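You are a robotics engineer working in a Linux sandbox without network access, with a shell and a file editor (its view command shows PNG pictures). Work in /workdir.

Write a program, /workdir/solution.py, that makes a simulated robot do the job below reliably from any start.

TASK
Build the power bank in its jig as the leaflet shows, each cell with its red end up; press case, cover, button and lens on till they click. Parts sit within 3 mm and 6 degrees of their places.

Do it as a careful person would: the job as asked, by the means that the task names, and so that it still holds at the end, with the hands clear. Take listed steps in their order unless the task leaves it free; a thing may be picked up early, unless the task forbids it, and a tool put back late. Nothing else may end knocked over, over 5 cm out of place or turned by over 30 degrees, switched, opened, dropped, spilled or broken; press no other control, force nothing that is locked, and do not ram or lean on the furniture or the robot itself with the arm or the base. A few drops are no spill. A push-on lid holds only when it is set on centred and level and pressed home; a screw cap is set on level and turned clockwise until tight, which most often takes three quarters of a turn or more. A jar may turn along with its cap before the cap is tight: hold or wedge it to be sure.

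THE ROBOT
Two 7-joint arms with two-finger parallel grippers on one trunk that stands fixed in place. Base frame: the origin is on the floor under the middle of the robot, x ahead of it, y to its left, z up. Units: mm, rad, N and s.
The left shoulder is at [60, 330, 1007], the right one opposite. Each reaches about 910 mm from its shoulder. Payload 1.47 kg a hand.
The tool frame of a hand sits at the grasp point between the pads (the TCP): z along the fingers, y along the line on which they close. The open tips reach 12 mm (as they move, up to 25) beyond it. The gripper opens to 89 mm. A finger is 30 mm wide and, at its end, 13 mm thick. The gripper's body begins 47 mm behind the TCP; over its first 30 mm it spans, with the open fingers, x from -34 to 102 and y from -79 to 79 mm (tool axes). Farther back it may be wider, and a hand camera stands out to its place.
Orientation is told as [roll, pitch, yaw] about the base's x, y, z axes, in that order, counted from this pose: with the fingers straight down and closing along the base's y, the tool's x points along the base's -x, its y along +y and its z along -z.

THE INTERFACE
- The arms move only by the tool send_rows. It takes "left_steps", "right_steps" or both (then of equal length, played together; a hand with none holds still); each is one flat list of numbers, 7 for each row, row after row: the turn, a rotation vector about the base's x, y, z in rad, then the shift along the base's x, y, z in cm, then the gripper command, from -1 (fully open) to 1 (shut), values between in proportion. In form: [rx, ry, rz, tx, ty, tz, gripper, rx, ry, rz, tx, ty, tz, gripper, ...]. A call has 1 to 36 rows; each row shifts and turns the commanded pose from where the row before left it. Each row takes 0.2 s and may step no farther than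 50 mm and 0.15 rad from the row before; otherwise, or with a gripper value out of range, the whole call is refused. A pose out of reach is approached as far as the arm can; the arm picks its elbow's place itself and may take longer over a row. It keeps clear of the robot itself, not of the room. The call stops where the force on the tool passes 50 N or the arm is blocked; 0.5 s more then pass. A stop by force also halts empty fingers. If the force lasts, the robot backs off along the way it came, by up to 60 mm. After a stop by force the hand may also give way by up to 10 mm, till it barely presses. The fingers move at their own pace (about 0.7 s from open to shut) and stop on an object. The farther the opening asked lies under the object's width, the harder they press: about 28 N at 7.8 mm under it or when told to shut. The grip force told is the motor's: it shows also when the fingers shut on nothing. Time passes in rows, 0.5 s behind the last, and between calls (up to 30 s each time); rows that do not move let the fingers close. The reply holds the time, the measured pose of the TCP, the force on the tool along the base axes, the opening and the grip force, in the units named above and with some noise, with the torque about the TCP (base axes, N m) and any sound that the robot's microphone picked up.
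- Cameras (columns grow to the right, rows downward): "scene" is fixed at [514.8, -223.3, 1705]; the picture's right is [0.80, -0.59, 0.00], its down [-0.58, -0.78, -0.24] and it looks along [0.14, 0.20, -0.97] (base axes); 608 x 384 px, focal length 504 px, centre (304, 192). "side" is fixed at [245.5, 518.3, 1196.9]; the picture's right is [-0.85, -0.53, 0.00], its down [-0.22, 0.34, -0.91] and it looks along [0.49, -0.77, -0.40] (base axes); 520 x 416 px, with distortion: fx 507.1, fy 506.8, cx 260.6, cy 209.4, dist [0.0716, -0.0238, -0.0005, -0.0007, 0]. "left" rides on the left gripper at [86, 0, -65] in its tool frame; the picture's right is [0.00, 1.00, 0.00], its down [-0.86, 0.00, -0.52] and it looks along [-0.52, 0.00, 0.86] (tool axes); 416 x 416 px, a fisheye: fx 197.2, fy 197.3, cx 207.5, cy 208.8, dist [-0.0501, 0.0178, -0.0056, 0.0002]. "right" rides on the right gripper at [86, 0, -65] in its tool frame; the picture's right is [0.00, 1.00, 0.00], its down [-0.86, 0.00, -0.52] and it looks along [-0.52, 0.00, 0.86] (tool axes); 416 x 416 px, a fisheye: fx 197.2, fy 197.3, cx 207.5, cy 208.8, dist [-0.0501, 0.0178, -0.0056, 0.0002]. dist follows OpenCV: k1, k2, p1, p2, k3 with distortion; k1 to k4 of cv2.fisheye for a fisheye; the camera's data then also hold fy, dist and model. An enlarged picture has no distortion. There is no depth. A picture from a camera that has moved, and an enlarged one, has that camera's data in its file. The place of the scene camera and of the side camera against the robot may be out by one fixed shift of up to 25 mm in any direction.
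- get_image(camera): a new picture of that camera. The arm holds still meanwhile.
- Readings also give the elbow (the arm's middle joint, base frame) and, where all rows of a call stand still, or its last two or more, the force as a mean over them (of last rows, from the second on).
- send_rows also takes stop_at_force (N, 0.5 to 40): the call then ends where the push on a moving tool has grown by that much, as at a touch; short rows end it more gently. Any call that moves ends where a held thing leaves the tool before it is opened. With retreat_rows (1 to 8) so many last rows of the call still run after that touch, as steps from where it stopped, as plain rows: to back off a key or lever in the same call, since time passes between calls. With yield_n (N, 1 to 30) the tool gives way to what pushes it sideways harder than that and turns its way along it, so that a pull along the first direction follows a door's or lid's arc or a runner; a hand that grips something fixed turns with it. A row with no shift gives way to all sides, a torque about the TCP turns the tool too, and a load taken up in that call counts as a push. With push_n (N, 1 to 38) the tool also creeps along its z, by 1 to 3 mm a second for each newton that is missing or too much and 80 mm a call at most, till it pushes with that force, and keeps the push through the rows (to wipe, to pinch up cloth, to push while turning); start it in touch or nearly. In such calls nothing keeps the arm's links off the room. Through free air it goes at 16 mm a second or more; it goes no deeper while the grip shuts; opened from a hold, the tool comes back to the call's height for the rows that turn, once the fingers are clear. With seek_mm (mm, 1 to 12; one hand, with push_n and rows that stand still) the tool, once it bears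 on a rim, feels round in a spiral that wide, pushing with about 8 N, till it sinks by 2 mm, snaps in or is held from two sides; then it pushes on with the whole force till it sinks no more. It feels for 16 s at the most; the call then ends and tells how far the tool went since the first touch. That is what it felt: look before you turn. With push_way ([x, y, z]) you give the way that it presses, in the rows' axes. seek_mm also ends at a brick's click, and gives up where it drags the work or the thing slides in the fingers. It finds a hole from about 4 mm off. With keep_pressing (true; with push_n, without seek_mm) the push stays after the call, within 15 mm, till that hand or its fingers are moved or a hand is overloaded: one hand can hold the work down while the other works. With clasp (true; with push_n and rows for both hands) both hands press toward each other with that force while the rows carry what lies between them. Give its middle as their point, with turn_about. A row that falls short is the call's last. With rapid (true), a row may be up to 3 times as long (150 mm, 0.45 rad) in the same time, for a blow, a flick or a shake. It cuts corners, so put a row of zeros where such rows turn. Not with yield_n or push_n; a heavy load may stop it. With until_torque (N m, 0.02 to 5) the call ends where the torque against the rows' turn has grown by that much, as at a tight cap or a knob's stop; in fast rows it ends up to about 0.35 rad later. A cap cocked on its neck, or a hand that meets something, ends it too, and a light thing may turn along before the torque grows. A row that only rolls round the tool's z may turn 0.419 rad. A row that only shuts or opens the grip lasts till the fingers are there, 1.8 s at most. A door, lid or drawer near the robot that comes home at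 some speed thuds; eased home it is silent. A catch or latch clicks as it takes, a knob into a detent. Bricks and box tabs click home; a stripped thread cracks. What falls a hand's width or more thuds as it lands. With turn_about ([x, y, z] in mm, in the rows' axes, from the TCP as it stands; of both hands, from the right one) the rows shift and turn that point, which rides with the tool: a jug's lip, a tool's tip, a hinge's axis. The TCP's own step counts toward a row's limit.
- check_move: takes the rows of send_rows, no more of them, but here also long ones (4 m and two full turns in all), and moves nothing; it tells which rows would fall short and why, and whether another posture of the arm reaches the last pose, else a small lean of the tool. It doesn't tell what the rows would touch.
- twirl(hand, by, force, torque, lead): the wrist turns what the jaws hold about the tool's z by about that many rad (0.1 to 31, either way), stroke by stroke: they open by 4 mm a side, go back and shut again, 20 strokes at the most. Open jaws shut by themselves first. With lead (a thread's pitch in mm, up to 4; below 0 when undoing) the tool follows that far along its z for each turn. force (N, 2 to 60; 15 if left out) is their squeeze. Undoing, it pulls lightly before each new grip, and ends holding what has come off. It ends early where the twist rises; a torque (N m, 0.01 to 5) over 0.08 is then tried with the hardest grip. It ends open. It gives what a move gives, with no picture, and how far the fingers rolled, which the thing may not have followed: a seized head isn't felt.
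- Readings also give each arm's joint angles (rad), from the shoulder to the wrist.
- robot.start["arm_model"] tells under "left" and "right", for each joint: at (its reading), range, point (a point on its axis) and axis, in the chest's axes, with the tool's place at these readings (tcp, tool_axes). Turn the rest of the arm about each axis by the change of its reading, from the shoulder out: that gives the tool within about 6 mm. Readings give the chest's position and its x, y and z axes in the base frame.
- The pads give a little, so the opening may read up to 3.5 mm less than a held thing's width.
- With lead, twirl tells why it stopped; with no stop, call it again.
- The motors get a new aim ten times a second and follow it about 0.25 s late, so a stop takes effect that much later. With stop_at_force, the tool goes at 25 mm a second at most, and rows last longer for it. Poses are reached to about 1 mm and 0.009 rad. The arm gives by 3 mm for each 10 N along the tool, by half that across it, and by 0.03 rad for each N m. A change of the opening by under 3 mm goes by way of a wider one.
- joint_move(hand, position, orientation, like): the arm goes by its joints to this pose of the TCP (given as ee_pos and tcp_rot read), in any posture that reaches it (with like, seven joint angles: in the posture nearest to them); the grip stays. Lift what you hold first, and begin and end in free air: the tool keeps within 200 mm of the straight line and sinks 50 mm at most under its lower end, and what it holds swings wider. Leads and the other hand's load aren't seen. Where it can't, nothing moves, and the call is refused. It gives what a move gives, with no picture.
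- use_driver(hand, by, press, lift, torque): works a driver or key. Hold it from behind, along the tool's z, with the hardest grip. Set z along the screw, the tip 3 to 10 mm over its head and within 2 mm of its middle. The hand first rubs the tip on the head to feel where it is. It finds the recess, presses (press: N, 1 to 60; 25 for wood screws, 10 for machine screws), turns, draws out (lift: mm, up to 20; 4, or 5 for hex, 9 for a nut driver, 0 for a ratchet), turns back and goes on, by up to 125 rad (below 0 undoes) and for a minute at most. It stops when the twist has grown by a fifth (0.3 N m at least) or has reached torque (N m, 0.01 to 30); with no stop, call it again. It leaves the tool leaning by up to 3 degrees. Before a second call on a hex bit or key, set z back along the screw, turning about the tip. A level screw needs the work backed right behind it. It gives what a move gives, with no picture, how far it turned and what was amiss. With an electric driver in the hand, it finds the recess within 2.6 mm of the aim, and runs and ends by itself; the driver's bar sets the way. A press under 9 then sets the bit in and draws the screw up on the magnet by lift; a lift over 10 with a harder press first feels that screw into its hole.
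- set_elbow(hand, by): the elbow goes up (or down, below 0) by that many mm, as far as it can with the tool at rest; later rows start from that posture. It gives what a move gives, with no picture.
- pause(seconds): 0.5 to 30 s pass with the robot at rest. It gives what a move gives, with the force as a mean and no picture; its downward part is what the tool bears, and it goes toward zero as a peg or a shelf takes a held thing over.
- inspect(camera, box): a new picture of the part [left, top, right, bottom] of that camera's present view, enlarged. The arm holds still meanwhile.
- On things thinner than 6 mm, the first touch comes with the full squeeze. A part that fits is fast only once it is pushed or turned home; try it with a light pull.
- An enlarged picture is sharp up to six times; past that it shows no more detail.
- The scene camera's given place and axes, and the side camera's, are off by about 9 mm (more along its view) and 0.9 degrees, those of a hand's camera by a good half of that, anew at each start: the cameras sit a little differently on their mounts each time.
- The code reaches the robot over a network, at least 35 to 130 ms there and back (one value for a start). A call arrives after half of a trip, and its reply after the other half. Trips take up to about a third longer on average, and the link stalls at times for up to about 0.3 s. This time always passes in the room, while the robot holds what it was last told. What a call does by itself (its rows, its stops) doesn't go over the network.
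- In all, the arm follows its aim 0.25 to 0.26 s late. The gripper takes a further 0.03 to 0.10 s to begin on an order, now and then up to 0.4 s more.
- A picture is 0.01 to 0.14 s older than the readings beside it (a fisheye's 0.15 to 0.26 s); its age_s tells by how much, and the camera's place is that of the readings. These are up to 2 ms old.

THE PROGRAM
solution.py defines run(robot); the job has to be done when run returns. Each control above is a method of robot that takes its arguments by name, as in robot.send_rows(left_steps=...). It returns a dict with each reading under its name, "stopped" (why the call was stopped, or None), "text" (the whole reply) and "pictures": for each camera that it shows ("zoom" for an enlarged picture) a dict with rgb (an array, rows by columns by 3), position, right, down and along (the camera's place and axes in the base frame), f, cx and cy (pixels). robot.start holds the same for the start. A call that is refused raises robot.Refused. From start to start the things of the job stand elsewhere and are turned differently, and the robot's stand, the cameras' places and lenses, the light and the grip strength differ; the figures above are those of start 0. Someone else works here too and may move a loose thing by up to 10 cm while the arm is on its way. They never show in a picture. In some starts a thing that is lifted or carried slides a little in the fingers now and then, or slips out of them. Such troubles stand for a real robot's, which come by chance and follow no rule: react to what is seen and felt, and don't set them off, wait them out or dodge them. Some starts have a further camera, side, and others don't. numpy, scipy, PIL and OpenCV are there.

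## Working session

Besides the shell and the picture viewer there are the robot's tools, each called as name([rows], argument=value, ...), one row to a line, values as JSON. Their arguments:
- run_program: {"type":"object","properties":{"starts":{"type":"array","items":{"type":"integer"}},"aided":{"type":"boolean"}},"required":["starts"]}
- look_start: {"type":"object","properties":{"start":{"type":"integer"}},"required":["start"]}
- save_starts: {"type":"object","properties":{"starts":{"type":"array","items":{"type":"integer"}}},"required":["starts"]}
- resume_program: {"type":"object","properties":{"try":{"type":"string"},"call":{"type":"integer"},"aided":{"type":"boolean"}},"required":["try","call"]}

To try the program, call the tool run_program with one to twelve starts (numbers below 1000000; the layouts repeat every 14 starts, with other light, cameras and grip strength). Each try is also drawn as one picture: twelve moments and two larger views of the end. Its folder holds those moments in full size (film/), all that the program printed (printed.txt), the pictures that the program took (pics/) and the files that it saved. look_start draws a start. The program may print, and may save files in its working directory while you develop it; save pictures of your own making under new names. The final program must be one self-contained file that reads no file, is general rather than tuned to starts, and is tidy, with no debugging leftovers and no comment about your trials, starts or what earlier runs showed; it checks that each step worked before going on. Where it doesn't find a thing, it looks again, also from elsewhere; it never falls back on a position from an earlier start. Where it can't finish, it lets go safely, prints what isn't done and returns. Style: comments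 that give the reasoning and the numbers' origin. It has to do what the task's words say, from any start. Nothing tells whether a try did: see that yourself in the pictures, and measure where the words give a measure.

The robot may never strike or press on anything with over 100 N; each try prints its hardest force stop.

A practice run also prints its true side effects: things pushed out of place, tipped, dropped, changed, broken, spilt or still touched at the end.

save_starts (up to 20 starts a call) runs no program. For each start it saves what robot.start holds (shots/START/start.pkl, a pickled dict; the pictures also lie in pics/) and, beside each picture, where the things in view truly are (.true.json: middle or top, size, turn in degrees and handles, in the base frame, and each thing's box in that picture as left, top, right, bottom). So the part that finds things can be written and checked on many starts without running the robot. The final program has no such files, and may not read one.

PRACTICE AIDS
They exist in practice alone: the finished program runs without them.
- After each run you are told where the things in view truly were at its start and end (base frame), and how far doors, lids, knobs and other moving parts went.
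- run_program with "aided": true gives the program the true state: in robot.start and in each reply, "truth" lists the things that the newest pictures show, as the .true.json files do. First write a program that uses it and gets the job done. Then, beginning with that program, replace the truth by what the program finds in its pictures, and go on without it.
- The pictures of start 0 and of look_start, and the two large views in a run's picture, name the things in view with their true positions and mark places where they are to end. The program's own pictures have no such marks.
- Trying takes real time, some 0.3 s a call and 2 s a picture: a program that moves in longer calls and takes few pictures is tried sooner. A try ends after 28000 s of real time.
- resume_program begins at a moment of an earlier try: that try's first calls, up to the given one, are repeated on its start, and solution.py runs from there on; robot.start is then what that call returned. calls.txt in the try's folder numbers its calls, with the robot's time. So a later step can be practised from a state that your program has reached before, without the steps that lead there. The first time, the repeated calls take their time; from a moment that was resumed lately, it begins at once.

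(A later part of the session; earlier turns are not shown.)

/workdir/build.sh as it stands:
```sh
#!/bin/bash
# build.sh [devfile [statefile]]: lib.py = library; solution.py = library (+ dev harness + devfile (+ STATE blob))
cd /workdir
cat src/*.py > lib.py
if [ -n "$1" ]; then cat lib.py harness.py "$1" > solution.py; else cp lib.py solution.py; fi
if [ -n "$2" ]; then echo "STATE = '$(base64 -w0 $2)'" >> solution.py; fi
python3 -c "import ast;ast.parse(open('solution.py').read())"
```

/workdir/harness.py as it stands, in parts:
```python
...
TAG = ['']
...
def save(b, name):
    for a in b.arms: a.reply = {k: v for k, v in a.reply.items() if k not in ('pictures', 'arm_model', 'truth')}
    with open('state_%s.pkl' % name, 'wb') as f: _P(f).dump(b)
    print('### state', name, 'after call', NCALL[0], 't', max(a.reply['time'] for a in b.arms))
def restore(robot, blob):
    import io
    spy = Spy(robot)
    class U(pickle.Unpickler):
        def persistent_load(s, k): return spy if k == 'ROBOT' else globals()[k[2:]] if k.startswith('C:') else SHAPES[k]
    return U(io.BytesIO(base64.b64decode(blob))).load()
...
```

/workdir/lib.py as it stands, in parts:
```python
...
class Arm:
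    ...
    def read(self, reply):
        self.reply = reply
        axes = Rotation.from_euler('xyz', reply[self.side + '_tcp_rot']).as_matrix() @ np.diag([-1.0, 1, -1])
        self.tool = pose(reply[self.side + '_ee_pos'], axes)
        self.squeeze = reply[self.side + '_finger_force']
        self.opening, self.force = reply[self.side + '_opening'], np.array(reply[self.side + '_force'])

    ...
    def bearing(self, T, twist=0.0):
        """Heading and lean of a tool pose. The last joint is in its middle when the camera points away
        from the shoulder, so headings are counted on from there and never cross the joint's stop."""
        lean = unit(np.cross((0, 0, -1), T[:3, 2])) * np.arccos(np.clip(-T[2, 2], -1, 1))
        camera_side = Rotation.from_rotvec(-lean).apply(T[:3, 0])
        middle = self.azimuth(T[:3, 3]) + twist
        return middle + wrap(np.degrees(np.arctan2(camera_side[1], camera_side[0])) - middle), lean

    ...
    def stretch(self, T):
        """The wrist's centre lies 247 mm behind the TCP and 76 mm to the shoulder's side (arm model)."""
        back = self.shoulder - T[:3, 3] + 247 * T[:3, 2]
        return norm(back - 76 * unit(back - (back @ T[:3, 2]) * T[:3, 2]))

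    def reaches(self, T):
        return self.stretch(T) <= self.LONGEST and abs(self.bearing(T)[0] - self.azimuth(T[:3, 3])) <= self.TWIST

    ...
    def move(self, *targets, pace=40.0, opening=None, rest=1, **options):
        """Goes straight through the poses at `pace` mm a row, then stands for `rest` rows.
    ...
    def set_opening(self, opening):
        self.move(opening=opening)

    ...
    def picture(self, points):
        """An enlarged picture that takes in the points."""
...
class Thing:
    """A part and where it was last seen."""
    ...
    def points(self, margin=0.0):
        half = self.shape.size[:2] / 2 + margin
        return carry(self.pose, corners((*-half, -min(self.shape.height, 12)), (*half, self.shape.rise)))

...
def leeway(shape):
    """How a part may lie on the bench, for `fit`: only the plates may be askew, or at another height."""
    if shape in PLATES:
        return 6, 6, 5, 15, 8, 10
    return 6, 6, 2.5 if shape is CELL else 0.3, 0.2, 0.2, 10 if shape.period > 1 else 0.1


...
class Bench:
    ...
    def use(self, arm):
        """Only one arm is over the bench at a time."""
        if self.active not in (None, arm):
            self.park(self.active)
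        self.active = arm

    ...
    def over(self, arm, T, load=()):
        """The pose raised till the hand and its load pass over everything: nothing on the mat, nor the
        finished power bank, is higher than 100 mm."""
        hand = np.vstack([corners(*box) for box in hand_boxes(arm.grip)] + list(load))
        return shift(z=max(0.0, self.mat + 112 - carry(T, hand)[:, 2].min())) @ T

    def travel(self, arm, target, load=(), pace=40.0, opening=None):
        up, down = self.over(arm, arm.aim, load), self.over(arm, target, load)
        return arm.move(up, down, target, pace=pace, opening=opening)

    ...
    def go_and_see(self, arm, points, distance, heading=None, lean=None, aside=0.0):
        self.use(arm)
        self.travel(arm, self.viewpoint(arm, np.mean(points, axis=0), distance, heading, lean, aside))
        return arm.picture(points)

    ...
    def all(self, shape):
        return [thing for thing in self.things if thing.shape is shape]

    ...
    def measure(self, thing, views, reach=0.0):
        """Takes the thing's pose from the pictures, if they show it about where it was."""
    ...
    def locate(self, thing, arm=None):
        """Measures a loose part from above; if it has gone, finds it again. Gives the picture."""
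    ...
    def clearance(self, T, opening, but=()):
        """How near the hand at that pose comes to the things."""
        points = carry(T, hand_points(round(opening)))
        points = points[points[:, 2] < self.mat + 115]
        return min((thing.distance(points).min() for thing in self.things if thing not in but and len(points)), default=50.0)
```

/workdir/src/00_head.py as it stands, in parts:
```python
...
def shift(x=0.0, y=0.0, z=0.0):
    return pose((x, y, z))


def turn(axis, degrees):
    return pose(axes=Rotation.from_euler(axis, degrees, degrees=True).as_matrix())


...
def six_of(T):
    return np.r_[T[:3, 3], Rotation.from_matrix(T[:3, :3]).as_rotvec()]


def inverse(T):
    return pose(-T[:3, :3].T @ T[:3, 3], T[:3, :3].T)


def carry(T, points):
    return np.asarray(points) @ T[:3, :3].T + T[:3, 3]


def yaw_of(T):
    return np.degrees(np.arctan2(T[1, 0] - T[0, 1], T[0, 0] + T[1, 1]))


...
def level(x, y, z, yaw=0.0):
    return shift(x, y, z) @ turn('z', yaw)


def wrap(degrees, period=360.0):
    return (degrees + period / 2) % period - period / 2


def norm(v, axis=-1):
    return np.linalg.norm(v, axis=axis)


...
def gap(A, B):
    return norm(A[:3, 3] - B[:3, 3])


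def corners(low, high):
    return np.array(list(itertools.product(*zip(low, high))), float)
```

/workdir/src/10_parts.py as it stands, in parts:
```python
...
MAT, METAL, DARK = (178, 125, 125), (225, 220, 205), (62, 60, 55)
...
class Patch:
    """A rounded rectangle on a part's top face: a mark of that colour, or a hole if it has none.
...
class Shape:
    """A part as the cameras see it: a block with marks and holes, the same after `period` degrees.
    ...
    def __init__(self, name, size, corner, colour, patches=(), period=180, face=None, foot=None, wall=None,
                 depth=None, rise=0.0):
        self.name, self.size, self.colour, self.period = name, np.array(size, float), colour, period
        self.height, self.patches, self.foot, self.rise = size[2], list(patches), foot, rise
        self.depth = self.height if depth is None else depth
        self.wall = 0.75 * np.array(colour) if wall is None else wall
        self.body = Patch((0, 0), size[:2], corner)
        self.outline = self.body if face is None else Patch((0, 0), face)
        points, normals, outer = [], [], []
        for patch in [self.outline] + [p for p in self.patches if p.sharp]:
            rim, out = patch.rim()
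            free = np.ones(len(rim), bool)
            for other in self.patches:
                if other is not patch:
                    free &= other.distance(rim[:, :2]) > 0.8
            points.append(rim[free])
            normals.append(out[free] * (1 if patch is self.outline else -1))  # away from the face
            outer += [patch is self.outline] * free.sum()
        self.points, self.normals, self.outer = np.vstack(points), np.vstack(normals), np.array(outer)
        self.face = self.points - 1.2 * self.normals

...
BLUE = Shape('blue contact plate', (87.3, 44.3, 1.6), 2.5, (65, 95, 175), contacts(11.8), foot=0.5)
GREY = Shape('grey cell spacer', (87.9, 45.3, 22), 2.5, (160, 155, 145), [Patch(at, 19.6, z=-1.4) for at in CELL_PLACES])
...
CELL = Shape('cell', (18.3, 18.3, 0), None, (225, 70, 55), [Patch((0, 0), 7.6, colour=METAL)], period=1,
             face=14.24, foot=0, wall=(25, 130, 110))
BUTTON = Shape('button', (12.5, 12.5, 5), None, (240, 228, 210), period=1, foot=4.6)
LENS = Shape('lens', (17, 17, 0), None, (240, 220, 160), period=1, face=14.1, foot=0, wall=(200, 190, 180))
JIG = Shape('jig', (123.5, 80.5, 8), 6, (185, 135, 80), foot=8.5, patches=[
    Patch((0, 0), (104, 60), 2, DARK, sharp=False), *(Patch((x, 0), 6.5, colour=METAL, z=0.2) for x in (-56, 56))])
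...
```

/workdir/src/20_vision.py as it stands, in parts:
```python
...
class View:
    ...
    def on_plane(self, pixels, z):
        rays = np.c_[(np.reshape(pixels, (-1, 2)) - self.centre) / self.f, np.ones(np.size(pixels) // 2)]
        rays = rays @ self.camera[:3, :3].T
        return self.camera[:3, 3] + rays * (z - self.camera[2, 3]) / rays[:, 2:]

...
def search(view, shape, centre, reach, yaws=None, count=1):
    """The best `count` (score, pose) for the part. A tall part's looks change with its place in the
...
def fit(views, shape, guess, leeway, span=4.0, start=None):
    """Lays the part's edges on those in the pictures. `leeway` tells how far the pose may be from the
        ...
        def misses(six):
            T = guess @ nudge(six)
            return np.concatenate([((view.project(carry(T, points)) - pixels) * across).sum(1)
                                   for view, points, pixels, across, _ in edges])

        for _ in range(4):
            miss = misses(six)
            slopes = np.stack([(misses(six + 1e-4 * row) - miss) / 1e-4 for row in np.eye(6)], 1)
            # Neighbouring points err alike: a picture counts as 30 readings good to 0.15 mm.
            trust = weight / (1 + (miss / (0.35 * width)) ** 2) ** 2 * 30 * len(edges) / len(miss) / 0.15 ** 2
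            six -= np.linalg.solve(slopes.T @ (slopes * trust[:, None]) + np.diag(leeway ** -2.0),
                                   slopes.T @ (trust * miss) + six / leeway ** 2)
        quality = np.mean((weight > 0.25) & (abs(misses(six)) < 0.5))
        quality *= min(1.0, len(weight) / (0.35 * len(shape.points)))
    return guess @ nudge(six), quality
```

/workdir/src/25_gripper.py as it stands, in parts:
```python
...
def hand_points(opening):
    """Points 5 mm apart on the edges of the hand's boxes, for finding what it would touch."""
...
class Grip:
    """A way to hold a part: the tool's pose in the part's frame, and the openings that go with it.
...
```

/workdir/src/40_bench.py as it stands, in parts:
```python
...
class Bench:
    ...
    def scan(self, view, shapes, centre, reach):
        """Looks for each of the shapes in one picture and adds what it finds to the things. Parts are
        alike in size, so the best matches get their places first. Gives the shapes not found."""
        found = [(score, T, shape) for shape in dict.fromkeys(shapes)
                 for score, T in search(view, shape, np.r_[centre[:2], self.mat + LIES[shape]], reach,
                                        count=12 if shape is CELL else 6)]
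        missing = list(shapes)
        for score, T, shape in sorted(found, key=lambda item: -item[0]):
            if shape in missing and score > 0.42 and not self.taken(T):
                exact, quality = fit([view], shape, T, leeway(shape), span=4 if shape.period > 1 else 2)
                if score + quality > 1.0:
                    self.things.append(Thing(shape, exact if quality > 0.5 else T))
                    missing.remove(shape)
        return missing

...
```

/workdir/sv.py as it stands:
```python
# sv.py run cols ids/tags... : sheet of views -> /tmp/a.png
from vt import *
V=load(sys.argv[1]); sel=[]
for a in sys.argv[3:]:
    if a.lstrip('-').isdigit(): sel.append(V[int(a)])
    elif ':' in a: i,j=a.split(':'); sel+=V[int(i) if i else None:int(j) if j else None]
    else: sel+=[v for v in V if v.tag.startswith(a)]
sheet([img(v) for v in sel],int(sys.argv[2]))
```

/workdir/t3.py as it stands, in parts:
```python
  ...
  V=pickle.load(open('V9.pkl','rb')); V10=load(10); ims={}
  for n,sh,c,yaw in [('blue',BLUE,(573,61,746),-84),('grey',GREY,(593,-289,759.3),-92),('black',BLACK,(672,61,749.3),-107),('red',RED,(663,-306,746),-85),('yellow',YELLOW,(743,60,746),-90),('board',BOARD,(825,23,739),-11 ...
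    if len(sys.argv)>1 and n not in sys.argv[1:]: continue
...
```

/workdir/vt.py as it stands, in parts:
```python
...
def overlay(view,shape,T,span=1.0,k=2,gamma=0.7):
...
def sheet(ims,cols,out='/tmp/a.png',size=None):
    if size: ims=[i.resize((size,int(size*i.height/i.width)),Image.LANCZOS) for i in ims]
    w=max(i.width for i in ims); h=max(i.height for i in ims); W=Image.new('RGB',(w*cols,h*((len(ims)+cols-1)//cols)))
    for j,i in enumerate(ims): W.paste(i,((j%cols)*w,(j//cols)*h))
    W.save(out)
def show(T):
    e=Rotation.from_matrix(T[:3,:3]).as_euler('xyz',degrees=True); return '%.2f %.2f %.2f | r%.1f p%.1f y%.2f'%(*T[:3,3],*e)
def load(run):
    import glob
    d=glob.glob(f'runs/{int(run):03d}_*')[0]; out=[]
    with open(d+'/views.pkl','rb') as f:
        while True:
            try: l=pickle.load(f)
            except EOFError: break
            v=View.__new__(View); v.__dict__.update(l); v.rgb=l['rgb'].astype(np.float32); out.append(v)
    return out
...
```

run_program(starts=[0,4,10])

```text
start 0: the program ran to its end; ended at 204 s after 100 calls; force stops 0; side effects: none; picture: runs/011_start0/film.png
truly, at the start (base frame, mm): blue contact plate middle [573.0, 61.0, 745.0], turned -84.0 degrees; grey cell spacer middle [593.0, -289.0, 748.0], turned -92.0 degrees; round cell middle [707.0, -58.0, 773.0], turned -87.0 degrees; round cell middle [710.0, -108.0, 773.0], turned -87.0 degrees; round cell middle [712.0, -157.0, 773.0], turned -87.0 degrees; round cell middle [715.0, -207.0, 773.0], turned -87.0 degrees; round cell middle [659.0, -60.0, 773.0], turned -87.0 degrees; round cell middle [662.0, -110.0, 773.0], turned -87.0 degrees; round cell middle [665.0, -160.0, 773.0], turned -87.0 degrees; round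 cell middle [667.0, -210.0, 773.0], turned -87.0 degrees; black cell spacer middle [672.0, 61.0, 747.0], turned -107.0 degrees; red contact plate middle [663.0, -306.0, 745.0], turned -85.0 degrees; insulating plate middle [743.0, 60.0, 745.0], turned -90.0 degrees; power board middle [825.0, 23.0, 742.0], turned -112.0 degrees; orange case middle [738.0, -300.0, 774.0], turned -94.0 degrees; top cover middle [777.0, -152.0, 740.0], turned -95.0 degrees
truly, at the end (base frame, mm): blue contact plate middle [573.0, 61.0, 745.0], turned -84.0 degrees; grey cell spacer middle [593.0, -289.0, 748.0], turned -92.0 degrees; round cell middle [707.0, -58.0, 773.0], turned -87.0 degrees; round cell middle [710.0, -108.0, 773.0], turned -87.0 degrees; round cell middle [712.0, -157.0, 773.0], turned -87.0 degrees; round cell middle [715.0, -207.0, 773.0], turned -87.0 degrees; round cell middle [659.0, -60.0, 773.0], turned -87.0 degrees; round cell middle [662.0, -110.0, 773.0], turned -87.0 degrees; round cell middle [665.0, -160.0, 773.0], turned -87.0 degrees; round cell middle [667.0, -210.0, 773.0], turned -87.0 degrees; black cell spacer middle [672.0, 61.0, 747.0], turned -107.0 degrees; red contact plate middle [663.0, -306.0, 745.0], turned -85.0 degrees; insulating plate middle [743.0, 60.0, 745.0], turned -90.0 degrees; power board middle [825.0, 23.0, 742.0], turned -112.0 degrees; orange case middle [738.0, -300.0, 774.0], turned -94.0 degrees; top cover middle [777.0, -152.0, 740.0], turned -95.0 degrees
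right camera: 64 sightings agree to 0.05 mm
left camera: 60 sightings agree to 0.07 mm
mat 737.0308242212775 real 182.89018845558167
### state look after call 60 t 113.9
button               601.06 -16.00 745.08|r-0.0 p-0.0 y-0.0 survey off 0.3
power board          825.03 23.18 738.80|r-0.4 p-0.1 y-112.1 survey off 0.5
red contact plate    662.66 -306.13 745.38|r-0.3 p0.4 y95.4 survey off 0.7
lens                 597.35 -206.79 745.81|r0.0 p0.0 y-0.0 survey off 0.6
blue contact plate   572.94 60.58 745.87|r0.0 p-0.1 y96.2 survey off 1.4
top cover            776.69 -152.09 743.21|r-0.0 p-0.1 y-95.2 survey off 1.2
jig                  591.66 -118.05 744.86|r-0.1 p-0.0 y90.0 survey off 0.5
insulating plate     743.24 59.84 746.00|r-0.2 p0.0 y89.9 survey off 1.0
orange case          738.46 -300.28 811.33|r0.1 p0.0 y86.4 survey off 0.4
grey cell spacer     593.26 -288.77 758.80|r-0.0 p0.0 y88.2 survey off 1.9
black cell spacer    672.10 60.51 748.28|r-0.0 p-0.1 y72.7 survey off 0.6
real 286.04973316192627
### state located after call 100 t 204.3

start 4: the program crashed; ended at 184 s after 82 calls; force stops 0; side effects: none; picture: runs/011_start4/film.png
truly, at the start (base frame, mm): blue contact plate middle [563.0, 61.0, 745.0], turned -87.0 degrees; grey cell spacer middle [590.0, -295.0, 748.0], turned -92.0 degrees; round cell middle [710.0, -35.0, 773.0], turned -77.0 degrees; round cell middle [721.0, -84.0, 773.0], turned -77.0 degrees; round cell middle [732.0, -133.0, 773.0], turned -77.0 degrees; round cell middle [743.0, -182.0, 773.0], turned -77.0 degrees; round cell middle [663.0, -46.0, 773.0], turned -77.0 degrees; round cell middle [674.0, -95.0, 773.0], turned -77.0 degrees; round cell middle [685.0, -144.0, 773.0], turned -77.0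 degrees; round cell middle [696.0, -192.0, 773.0], turned -77.0 degrees; black cell spacer middle [676.0, 55.0, 747.0], turned -81.0 degrees; red contact plate middle [660.0, -303.0, 745.0], turned -90.0 degrees; insulating plate middle [754.0, 69.0, 745.0], turned -97.0 degrees; power board middle [818.0, 8.0, 746.0], turned -89.0 degrees; orange case middle [731.0, -284.0, 774.0], turned -87.0 degrees; top cover middle [839.0, -167.0, 740.0], turned -91.0 degrees
truly, at the end (base frame, mm): blue contact plate middle [563.0, 61.0, 745.0], turned -87.0 degrees; grey cell spacer middle [590.0, -295.0, 748.0], turned -92.0 degrees; round cell middle [710.0, -35.0, 773.0], turned -77.0 degrees; round cell middle [721.0, -84.0, 773.0], turned -77.0 degrees; round cell middle [732.0, -133.0, 773.0], turned -77.0 degrees; round cell middle [743.0, -182.0, 773.0], turned -77.0 degrees; round cell middle [663.0, -46.0, 773.0], turned -77.0 degrees; round cell middle [674.0, -95.0, 773.0], turned -77.0 degrees; round cell middle [685.0, -144.0, 773.0], turned -77.0 degrees; round cell middle [696.0, -192.0, 773.0], turned -77.0 degrees; black cell spacer middle [676.0, 55.0, 747.0], turned -81.0 degrees; red contact plate middle [660.0, -303.0, 745.0], turned -90.0 degrees; insulating plate middle [754.0, 69.0, 745.0], turned -97.0 degrees; power board middle [818.0, 8.0, 746.0], turned -89.0 degrees; orange case middle [731.0, -284.0, 774.0], turned -87.0 degrees; top cover middle [839.0, -167.0, 740.0], turned -91.0 degrees
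right camera: 64 sightings agree to 0.07 mm
left camera: 59 sightings agree to 0.06 mm
Traceback (most recent call last):
  File "solution.py", line 912, in run
    b.first_look(); print('mat', b.mat, 'real', time.time() - t)
    ~~~~~~~~~~~~^^
  File "solution.py", line 802, in first_look
    self.survey([shape for shape in LIES if shape is not CELL] + [CELL] * (8 - len(tops)))
    ~~~~~~~~~~~^^^^^^^^^^^^^^^^^^^^^^^^^^^^^^^^^^^^^^^^^^^^^^^^^^^^^^^^^^^^^^^^^^^^^^^^^^^
  File "solution.py", line 791, in survey
    raise Failure('not found: ' + ', '.join(shape.name for shape in shapes))
<run_path>.Failure: not found: lens

start 10: the program ran to its end; ended at 221 s after 112 calls; force stops 0; side effects: none; picture: runs/011_start10/film.png
truly, at the start (base frame, mm): blue contact plate middle [564.0, 64.0, 745.0], turned -104.0 degrees; grey cell spacer middle [579.0, -292.0, 748.0], turned -81.0 degrees; round cell middle [713.0, -49.0, 773.0], turned -82.0 degrees; round cell middle [720.0, -99.0, 773.0], turned -82.0 degrees; round cell middle [727.0, -148.0, 773.0], turned -82.0 degrees; round cell middle [734.0, -198.0, 773.0], turned -82.0 degrees; round cell middle [666.0, -56.0, 773.0], turned -82.0 degrees; round cell middle [673.0, -106.0, 773.0], turned -82.0 degrees; round cell middle [680.0, -155.0, 773.0], turned -82.0 degrees; round cell middle [687.0, -205.0, 773.0], turned -82.0 degrees; black cell spacer middle [656.0, 61.0, 747.0], turned -81.0 degrees; red contact plate middle [658.0, -299.0, 745.0], turned -89.0 degrees; insulating plate middle [748.0, 63.0, 745.0], turned -95.0 degrees; power board middle [819.0, 40.0, 742.0], turned -80.0 degrees; orange case middle [761.0, -293.0, 774.0], turned -90.0 degrees; top cover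 middle [830.0, -136.0, 740.0], turned -99.0 degrees
truly, at the end (base frame, mm): blue contact plate middle [564.0, 64.0, 745.0], turned -104.0 degrees; grey cell spacer middle [579.0, -292.0, 748.0], turned -81.0 degrees; round cell middle [713.0, -49.0, 773.0], turned -82.0 degrees; round cell middle [720.0, -99.0, 773.0], turned -82.0 degrees; round cell middle [727.0, -148.0, 773.0], turned -82.0 degrees; round cell middle [734.0, -198.0, 773.0], turned -82.0 degrees; round cell middle [666.0, -56.0, 773.0], turned -82.0 degrees; round cell middle [673.0, -106.0, 773.0], turned -82.0 degrees; round cell middle [680.0, -155.0, 773.0], turned -82.0 degrees; round cell middle [687.0, -205.0, 773.0], turned -82.0 degrees; black cell spacer middle [656.0, 61.0, 747.0], turned -81.0 degrees; red contact plate middle [658.0, -299.0, 745.0], turned -89.0 degrees; insulating plate middle [748.0, 63.0, 745.0], turned -95.0 degrees; power board middle [819.0, 40.0, 742.0], turned -80.0 degrees; orange case middle [761.0, -293.0, 774.0], turned -90.0 degrees; top cover middle [830.0, -136.0, 740.0], turned -99.0 degrees
right camera: 63 sightings agree to 0.07 mm
left camera: 62 sightings agree to 0.07 mm
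mat 737.7235025340046 real 249.45240926742554
### state look after call 78 t 171.3
button               542.54 -46.22 745.83|r0.0 p0.0 y-0.0 survey off 0.9
top cover            830.17 -135.62 743.76|r-0.0 p-0.0 y-99.0 survey off 1.1
lens                 555.16 -210.19 746.63|r-0.0 p-0.0 y0.0 survey off 1.0
red contact plate    657.62 -299.15 746.28|r0.0 p0.1 y91.3 survey off 1.4
jig                  592.03 -118.07 745.58|r0.0 p0.1 y90.0 survey off 1.0
grey cell spacer     579.34 -291.11 759.60|r0.0 p-0.0 y98.8 survey off 0.8
orange case          760.51 -292.14 811.72|r-0.0 p0.0 y89.8 survey off 0.4
insulating plate     748.30 62.69 746.75|r-0.7 p0.1 y85.0 survey off 0.9
blue contact plate   564.09 63.38 746.69|r0.0 p-0.1 y75.6 survey off 1.0
black cell spacer    656.55 60.46 748.97|r-0.0 p0.1 y98.5 survey off 0.5
power board          818.90 39.46 739.67|r0.6 p-0.6 y-80.3 survey off 1.0
real 315.0275287628174
### state located after call 112 t 220.7
```

```bash
cd /workdir
python3 - <<'EOF'
s=open('vt.py').read()
s=s.replace("d=glob.glob(f'runs/{int(run):03d}_*')[0]; out=[]","d=rundir(run); out=[]")
s=s.replace("def load(run):",'''def rundir(run):
    import glob
    a=str(run).split('.'); return sorted(glob.glob(f'runs/{int(a[0]):03d}_'+(f'start{a[1]}' if len(a)>1 else '*'))+(glob.glob(f'runs/{int(a[0]):03d}_start{a[1]}_*') if len(a)>1 else []))[0]
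def fits(run):
    out=[]
    with open(rundir(run)+'/fits.pkl','rb') as f:
        while True:
            try: out.append(pickle.load(f))
            except EOFError: return out
def load(run):''')
open('vt.py','w').write(s)
EOF
python3 sv.py 11.4 3 17:23; cat > t8.py <<'EOF'
from vt import *
for r in ('11.4','11.10'):
    V=load(r)
    for v in V[17:22]:
        c=v.on_plane(np.array([208,208.]),745)[0]
        print(r,v.id,[(n,[('%.2f'%s,T[:2,3].round().tolist(),'%.2f'%fit([v],sh,T,leeway(sh),2)[1]) for s,T in search(v,sh,np.r_[c[:2],745.5],200,count=2)]) for n,sh in (('L',LENS),('B',BUTTON))])
EOF
python3 t8.py
```

```text
11.4 17 [('L', [('0.68', [594.0, -196.0], '0.33'), ('0.44', [832.0, -27.0], '0.25')]), ('B', [('0.62', [594.0, -195.0], '0.41'), ('0.56', [671.0, -272.0], '0.19')])]
11.4 18 [('L', [('0.67', [595.0, -195.0], '0.31'), ('0.40', [588.0, -274.0], '0.33')]), ('B', [('0.52', [592.0, -196.0], '0.25'), ('0.52', [671.0, -272.0], '0.25')])]
11.4 19 [('L', [('0.43', [743.0, -181.0], '0.00'), ('0.34', [729.0, -130.0], '0.00')]), ('B', [('0.42', [744.0, -182.0], '0.06'), ('0.37', [850.0, -178.0], '0.09')])]
11.4 20 [('L', [('0.48', [743.0, 107.0], '0.28'), ('0.48', [706.0, -36.0], '0.00')]), ('B', [('0.46', [833.0, -28.0], '0.28'), ('0.45', [706.0, -35.0], '0.00')])]
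11.4 21 [('L', [('0.66', [566.0, -21.0], '0.44'), ('0.53', [554.0, 28.0], '0.36')]), ('B', [('0.87', [567.0, -22.0], '0.56'), ('0.45', [683.0, 18.0], '0.25')])]
11.10 17 [('L', [('0.43', [961.0, -226.0], '0.19'), ('0.42', [730.0, 30.0], '0.28')]), ('B', [('0.59', [668.0, -267.0], '0.22'), ('0.58', [648.0, -331.0], '0.31')])]
11.10 18 [('L', [('0.68', [554.0, -210.0], '0.28'), ('0.42', [729.0, -144.0], '0.00')]), ('B', [('0.56', [646.0, -268.0], '0.25'), ('0.55', [667.0, -268.0], '0.28')])]
11.10 19 [('L', [('0.43', [733.0, -196.0], '0.00'), ('0.43', [724.0, -144.0], '0.00')]), ('B', [('0.45', [839.0, -148.0], '0.12'), ('0.44', [735.0, -196.0], '0.06')])]
11.10 20 [('L', [('0.48', [737.0, 100.0], '0.28'), ('0.46', [731.0, 29.0], '0.28')]), ('B', [('0.47', [679.0, 26.0], '0.25'), ('0.45', [670.0, -108.0], '0.00')])]
11.10 21 [('L', [('0.60', [542.0, -46.0], '0.36'), ('0.48', [545.0, 35.0], '0.33')]), ('B', [('0.83', [543.0, -46.0], '0.53'), ('0.47', [663.0, 24.0], '0.22')])]
```

View /tmp/a.png

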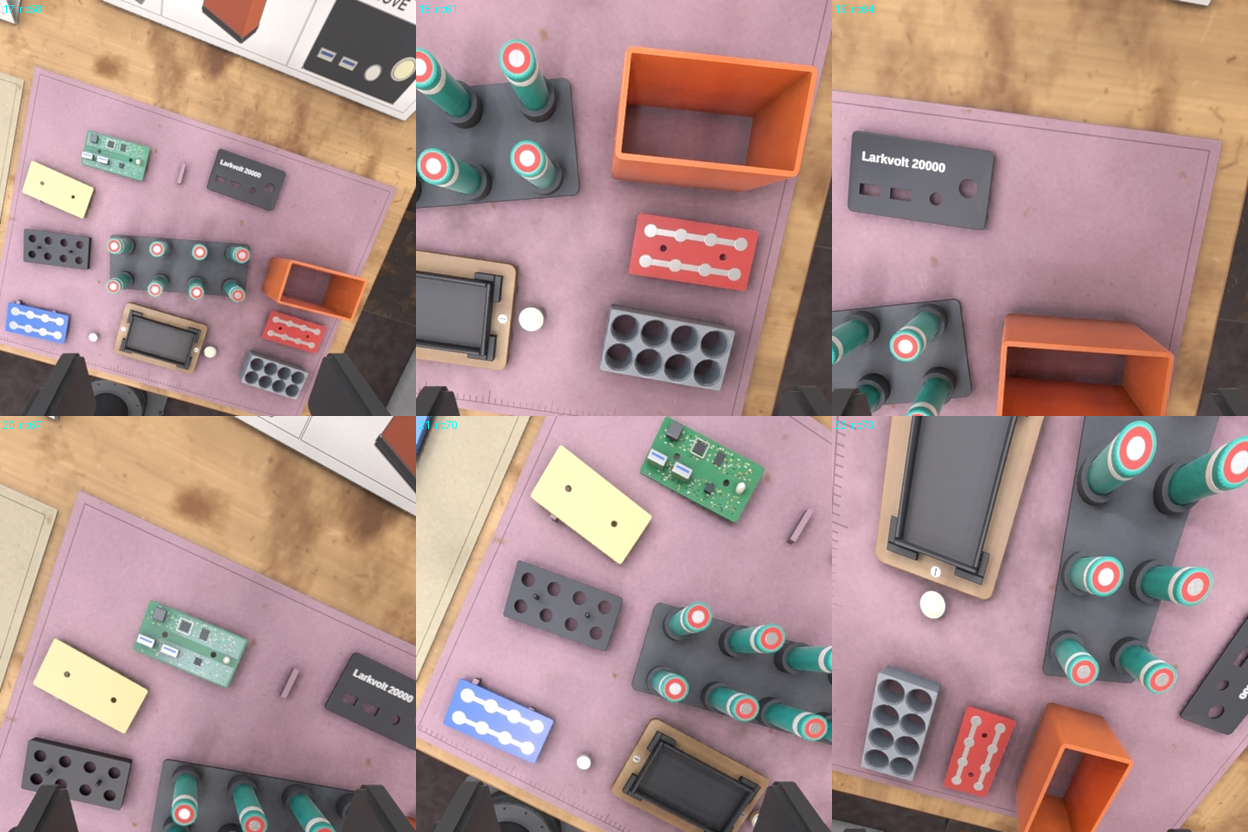

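```bash
cd /workdir; python3 - <<'EOF'
s=open('src/10_parts.py').read()
s=s.replace("LENS = Shape('lens', (17, 17, 0), None, (240, 220, 160), period=1, face=14.1, foot=0, wall=(200, 190, 180))","LENS = Shape('lens', (17, 17, 0), None, METAL, [Patch((0, 0), 14, colour=(245, 232, 190), sharp=False)], period=1, foot=0)")
s=s.replace("self.points - 1.2 * self.normals","self.points - 0.9 * self.normals")
open('src/10_parts.py','w').write(s)
v=open('src/20_vision.py').read()
v=v.replace("""        quality = np.mean((weight > 0.25) & (abs(misses(six)) < 0.5))
""","""        pixel = np.concatenate([norm(edge[3]) for edge in edges])
        quality = np.mean((weight > 0.25) & (abs(misses(six)) < np.maximum(0.5, 0.8 * pixel)))
""")
open('src/20_vision.py','w').write(v)
b=open('src/40_bench.py').read()
b=b.replace("if score + quality > 1.0:","if score + 0.4 * quality > 0.72:")
open('src/40_bench.py','w').write(b)
EOF
./build.sh; python3 t3.py lens button 2>&1 | tr -d "'"; python3 t8.py | cut -c1-170 | sed -n '1p;2p;5p;7p;10p'; python3 - <<'EOF'
import sys; sys.path.insert(0,'/workdir')
from vt import *
ims=pickle.load(open('/tmp/ims.pkl','rb')); out=ims['lens']+ims['button']
for r in('11.0','11.10'):
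    V=load(r)
    for f in fits(r):
        if f['shape'] in('LENS','BUTTON') and V[f['views'][0]].tag:
            sh=globals()[f['shape']]; v=V[f['views'][0]]; T,q=fit([v],sh,f['guess'],f['leeway'],**f['kw']); print(r,f['shape'],show(T),q); out.append(overlay(v,sh,T))
sheet(out,6,size=300)
EOF
```

```text
Traceback (most recent call last):
  File "/workdir/t3.py", line 46, in <module>
    for n,sh,c,yaw in [(blue,BLUE,(573,61,746),-84),(grey,GREY,(593,-289,759.3),-92),(black,BLACK,(672,61,749.3),-107),(red,RED,(663,-306,746),-85),(yellow,YELLOW,(743,60,746),-90),(board,BOARD,(825,23,739),-112),(case,CASE,(738,-300,811.3),-94),(cover,COVER,(777,-152,743.3),-95),(jig,JIG,(592,-118,745.3),-90),(jig,TRAY,(592,-118,756.7),-90),(lens,LENS,(597.5,-206,746),0),(button,BUTTON,(601.5,-16,745),0)]:
                                                                                                                                                                                                                                                                                                                                                 ^^^^
NameError: name TRAY is not defined
11.4 17 [('L', [('0.75', [594.0, -196.0], '1.00'), ('0.46', [832.0, -27.0], '0.45')]), ('B', [('0.62', [594.0, -195.0], '0.53'), ('0.56', [671.0, -272.0], '0.22')])]
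11.4 18 [('L', [('0.79', [595.0, -195.0], '0.55'), ('0.46', [588.0, -274.0], '0.20')]), ('B', [('0.52', [592.0, -196.0], '0.28'), ('0.52', [671.0, -272.0], '0.25')])]
11.4 21 [('L', [('0.71', [566.0, -21.0], '0.27'), ('0.46', [736.0, 36.0], '0.00')]), ('B', [('0.87', [567.0, -22.0], '0.59'), ('0.45', [683.0, 18.0], '0.31')])]
11.10 18 [('L', [('0.78', [554.0, -210.0], '0.57'), ('0.45', [573.0, -270.0], '0.23')]), ('B', [('0.56', [646.0, -268.0], '0.25'), ('0.55', [667.0, -268.0], '0.28')])]
11.10 21 [('L', [('0.67', [542.0, -46.0], '0.25'), ('0.45', [681.0, -161.0], '0.00')]), ('B', [('0.83', [543.0, -46.0], '0.59'), ('0.47', [663.0, 24.0], '0.25')])]
11.0 BUTTON 601.06 -16.00 745.10 | r-0.0 p-0.0 y-0.00 0.8125
11.0 LENS 597.50 -206.64 745.95 | r0.0 p0.0 y-0.00 1.0
11.10 BUTTON 542.54 -46.22 745.83 | r0.0 p0.0 y-0.00 1.0
11.10 LENS 555.30 -210.37 746.52 | r-0.0 p-0.0 y-0.00 0.5909090909090909
```

View /tmp/a.png

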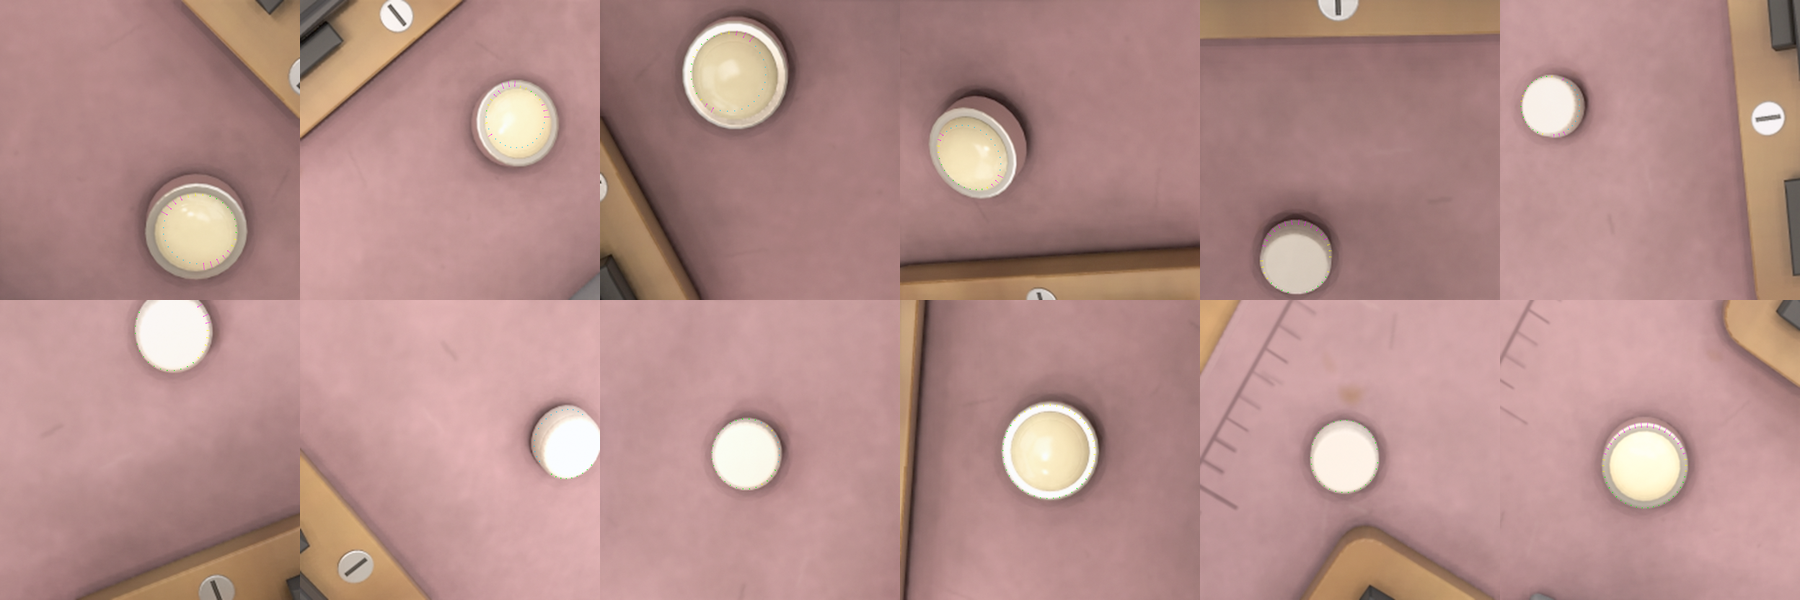

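```bash
cd /workdir; sed -i 's/- 30.1$/- 29.7/' src/25_gripper.py; sed -i "s/('jig',TRAY,(592,-118,756.7),-90),//" t3.py
cat > src/50_handling.py <<'EOF'

# ------------------------------------------------------------------------------------ handling

class Handler(Bench):
    """Picks parts up and sets them down."""

    def plan(self, thing, grips, goals, lift=0.0):
        """The easiest (arm, grip, goal) that is in reach and clear of the other things at both ends."""
        options = []
        for grip, arm in itertools.product(grips, self.arms):
            pick = thing.pose @ grip.pose
            tips = carry(pick, hand_points(round(grip.width)))[:, 2].min()
            pick = shift(z=max(0.0, self.mat - tips)) @ pick
            if not (arm.reaches(pick) and arm.reaches(shift(z=35) @ pick)) or tips < self.mat - 1:
                continue
            for goal in goals:
                place = goal @ grip.pose
                if arm.reaches(place) and arm.reaches(shift(z=30 + lift) @ place):
                    cost = grip.cost + (8 if arm is not self.active else 0) + 0.1 * abs(arm.bearing(pick)[0] - arm.bearing(place)[0])
                    cost += 0.5 * max(0.0, arm.stretch(pick) - 625)
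                    options.append((cost, arm, grip, goal, pick))
        best = None
        for cost, arm, grip, goal, pick in sorted(options, key=lambda option: option[0]):
            if best and cost > best[0]:
                break
            room = min(self.clearance(pick, grip.open, but=[thing]), self.clearance(pick, grip.width, but=[thing]))
            cost += 6 * max(0.0, 6 - room)
            if room > 1 and (not best or cost < best[0]):
                best = (cost, arm, grip, goal)
        return best and best[1:]

    def lower(self, arm, target, force=4.0, pace=2.0):
        """Goes to the pose gently. Gives how far short of it something stopped the hand."""
        if arm.move(target, pace=pace, stop_at_force=force):
            return 0.0
        return gap(arm.tool, target)

    def pick(self, arm, thing, grip, view):
        """Gives the part's pose in the tool's frame."""
        self.use(arm)
        hover = shift(z=grip.depth + thing.shape.rise + 10)
        self.travel(arm, hover @ thing.pose @ grip.pose, opening=grip.open)
        views = ([view] if view else []) + [arm.picture(thing.points(8))]
        before = thing.pose
        print('  remeasure', self.measure(thing, views), (thing.pose - before)[:3, 3])
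        target = thing.pose @ grip.pose
        arm.move(shift(z=grip.depth + thing.shape.rise + 2) @ target, pace=5)
        short = self.lower(arm, target)
        print('  lowered: short', short, 'err', (arm.tool - target)[:3, 3])
        arm.set_opening(grip.shut)
        print('  closed', arm.opening, arm.squeeze, arm.force)
        held = inverse(arm.tool) @ thing.pose
        self.things.remove(thing)
        ok = arm.move(shift(z=15) @ arm.aim, pace=5)
        print('  lifted', ok, arm.opening, arm.squeeze, arm.reply['stopped'])
        return held

    def look_in_hand(self, arm, shape, held):
        thing = Thing(shape, arm.tool @ held)
        view = arm.picture(thing.points(8))
        give = (4, 4, 2, 8, 8, 6) if shape.period > 1 else (3, 3, 1, 0.1, 0.1, 0.1)
        exact, quality = fit([view], shape, view.tool @ held, give)
        new = inverse(view.tool) @ exact
        d = six_of(inverse(held) @ new)
        print('  in hand q %.2f' % quality, d[:3], np.degrees(d[3:]))
        return new, quality

    def load(self, shape, held):
        half = shape.size[:2] / 2
        return [carry(held, corners((*-half, -(65 if shape is CELL else shape.height)), (*half, 0)))]

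EOF
cat > exp.py <<'EOF'

def job(robot):
    b = restore(robot, STATE); b.__class__ = Handler
    for a in b.arms: a.read(robot.start)
    return b
def both(T): return [T, T @ turn('z', 180)]
def across(width, depth, squeeze, headings=(0, 180), pitches=range(-45, 46, 5), at=(0, 0), **kw):
    return [Grip(at, h, p, width, depth, squeeze, **kw) for h in headings for p in pitches]
def onjig(b, z):
    J = b.all(JIG)[0].pose; y = yaw_of(J); y = y if abs(wrap(y + 90)) < 90 else y + 180
    return level(*J[:2, 3], b.mat + z, y)
def transfer(b, thing, grips, goals, floor, above, push=0.0, locate=True, verify=True):
    name = thing.shape.name; TAG[0] = name; print('==', name)
    view = b.locate(thing) if locate else None
    plan = b.plan(thing, grips, goals)
    if not plan: print('NO PLAN'); return
    arm, grip, goal = plan
    print('  plan', arm.side, 'pitch', grip.pitch, 'heading %.0f' % arm.bearing(thing.pose @ grip.pose)[0], show(thing.pose))
    held = b.pick(arm, thing, grip, view)
    load = b.load(thing.shape, held)
    ok = b.travel(arm, b.over(arm, goal @ inverse(held), load), load, pace=30)
    print('  carried', ok, arm.opening, arm.squeeze, arm.reply['stopped'])
    new, q = b.look_in_hand(arm, thing.shape, held)
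    if q > 0.5: held = new
    place = goal @ inverse(held)
    tips = carry(place, hand_points(round(grip.width)))[:, 2].min()
    up = max(-push, b.mat + floor + 0.8 - tips)
    arm.move(shift(z=max(up + 3, above + 3)) @ place, pace=15)
    short = b.lower(arm, shift(z=up) @ place)
    print('  set: up %.1f short %.1f' % (up, short), 'part at', (arm.tool @ held - goal)[:3, 3], 'F', arm.force, 'w', arm.opening)
    arm.picture(Thing(thing.shape, arm.tool @ held).points(12))
    arm.set_opening(grip.open)
    arm.move(shift(z=25) @ arm.aim, pace=8)
    thing.pose = goal
    if verify: return check(b, arm, thing, goal)
def check(b, arm, thing, goal):
    view = b.go_and_see(arm, thing.points(10), 150)
    T, q = fit([view], thing.shape, goal, (3, 3, 4, 8, 6, 4) if thing.shape.period > 1 else (3, 3, 4, .1, .1, .1))
    d = six_of(inverse(goal) @ T); print('  check q %.2f' % q, d[:3], np.degrees(d[3:]), 'z over mat %.1f' % (T[2, 3] - b.mat))
    return T
EOF
cat > d2.py <<'EOF'

def run(robot):
    b = job(robot)
    transfer(b, b.all(BLUE)[0], across(44.3, 4.5, 3.0), both(onjig(b, 13.0)), 19.6, 9)
    save(b, 'blue')
    G = transfer(b, b.all(GREY)[0], across(45.3, 10, 5.0), both(onjig(b, 35.2)), 19.6, 9, push=1.5)
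    b.G = G
    save(b, 'grey')
EOF
cat > bx.sh <<'EOF'
#!/bin/bash
cd /workdir; cat exp.py $1 > /tmp/dev_cat.py; ./build.sh /tmp/dev_cat.py $2
EOF
chmod +x bx.sh; ./bx.sh d2.py runs/011_start0/state_located.pkl; tail -3 runs/011_start0/calls.txt | cut -c1-200; head -3 runs/011_start0/calls.txt | cut -c1-200
```

```text
98 203.3 s send_rows
99 204.3 s pause
100 204.4 s inspect
1 3.8 s send_rows
2 7.4 s send_rows
3 8.7 s pause
```

resume_program(try="011_start0", call=100)

```text
start 0: the program ran to its end; ended at 267 s after 45 calls; force stops 0; side effects: none; picture: runs/012_start0/film.png
truly, at the start (base frame, mm): blue contact plate middle [573.0, 61.0, 745.0], turned -84.0 degrees; grey cell spacer middle [593.0, -289.0, 748.0], turned -92.0 degrees; round cell middle [707.0, -58.0, 773.0], turned -87.0 degrees; round cell middle [710.0, -108.0, 773.0], turned -87.0 degrees; round cell middle [712.0, -157.0, 773.0], turned -87.0 degrees; round cell middle [715.0, -207.0, 773.0], turned -87.0 degrees; round cell middle [659.0, -60.0, 773.0], turned -87.0 degrees; round cell middle [662.0, -110.0, 773.0], turned -87.0 degrees; round cell middle [665.0, -160.0, 773.0], turned -87.0 degrees; round cell middle [667.0, -210.0, 773.0], turned -87.0 degrees; black cell spacer middle [672.0, 61.0, 747.0], turned -107.0 degrees; red contact plate middle [663.0, -306.0, 745.0], turned -85.0 degrees; insulating plate middle [743.0, 60.0, 745.0], turned -90.0 degrees; power board middle [825.0, 23.0, 742.0], turned -112.0 degrees; orange case middle [738.0, -300.0, 774.0], turned -94.0 degrees; top cover middle [777.0, -152.0, 740.0], turned -95.0 degrees
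truly, at the end (base frame, mm): blue contact plate middle [593.0, -119.0, 750.0], turned -90.0 degrees; grey cell spacer middle [592.0, -118.0, 762.0], turned -90.0 degrees; round cell middle [707.0, -58.0, 773.0], turned -87.0 degrees; round cell middle [710.0, -108.0, 773.0], turned -87.0 degrees; round cell middle [712.0, -157.0, 773.0], turned -87.0 degrees; round cell middle [715.0, -207.0, 773.0], turned -87.0 degrees; round cell middle [659.0, -60.0, 773.0], turned -87.0 degrees; round cell middle [662.0, -110.0, 773.0], turned -87.0 degrees; round cell middle [665.0, -160.0, 773.0], turned -87.0 degrees; round cell middle [667.0, -210.0, 773.0], turned -87.0 degrees; black cell spacer middle [672.0, 61.0, 747.0], turned -107.0 degrees; red contact plate middle [663.0, -306.0, 745.0], turned -85.0 degrees; insulating plate middle [743.0, 60.0, 745.0], turned -90.0 degrees; power board middle [825.0, 23.0, 742.0], turned -112.0 degrees; orange case middle [738.0, -300.0, 774.0], turned -94.0 degrees; top cover middle [777.0, -152.0, 740.0], turned -95.0 degrees
== blue contact plate
  plan left pitch 0 heading 96 573.13 60.64 746.15|r-0.0 p-0.2 y96.1
  remeasure True [-0.04 -0.01 -0.22]
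  lowered: short 0.0 err [ 0.26 -0.13 -0.23]
  closed 44.7 9.1 [ 0.2 -0.3 -0.6]
  lifted True 44.7 9.6 None
  carried True 44.7 9.0 None
  in hand q 1.00 [-0.07 -0.29 -0.83] [-1.1   0.03 -0.01]
  set: up 12.0 short 0.0 part at [ 0.43 -0.66 12.26] F [-0.1  0.2  0.7] w 44.7
  check q 1.00 [-1.07 -0.97  0.29] [-0.14  0.3  -0.07] z over mat 13.3
### state blue after call 22 t 230.5
== grey cell spacer
  plan right pitch 0 heading 88 592.71 -288.88 758.85|r-0.0 p0.0 y88.3
  remeasure True [ 0.26 -0.17  0.58]
  lowered: short 0.0 err [ 0.24  0.03 -0.11]
  closed 45.7 17.2 [ 1.2  0.2 -0.2]
  lifted True 45.7 16.6 None
  carried True 45.7 16.8 None
  in hand q 0.47 [-0.72 -0.3  -0.26] [-0.39 -0.03  0.  ]
  set: up -1.5 short 1.9 part at [-0.21  0.72  0.3 ] F [ 1.  -0.5  0.6] w 45.7
  check q 0.82 [ 0.82 -0.29  0.64] [-0.47  0.73  0.2 ] z over mat 35.8
### state grey after call 45 t 266.9
```

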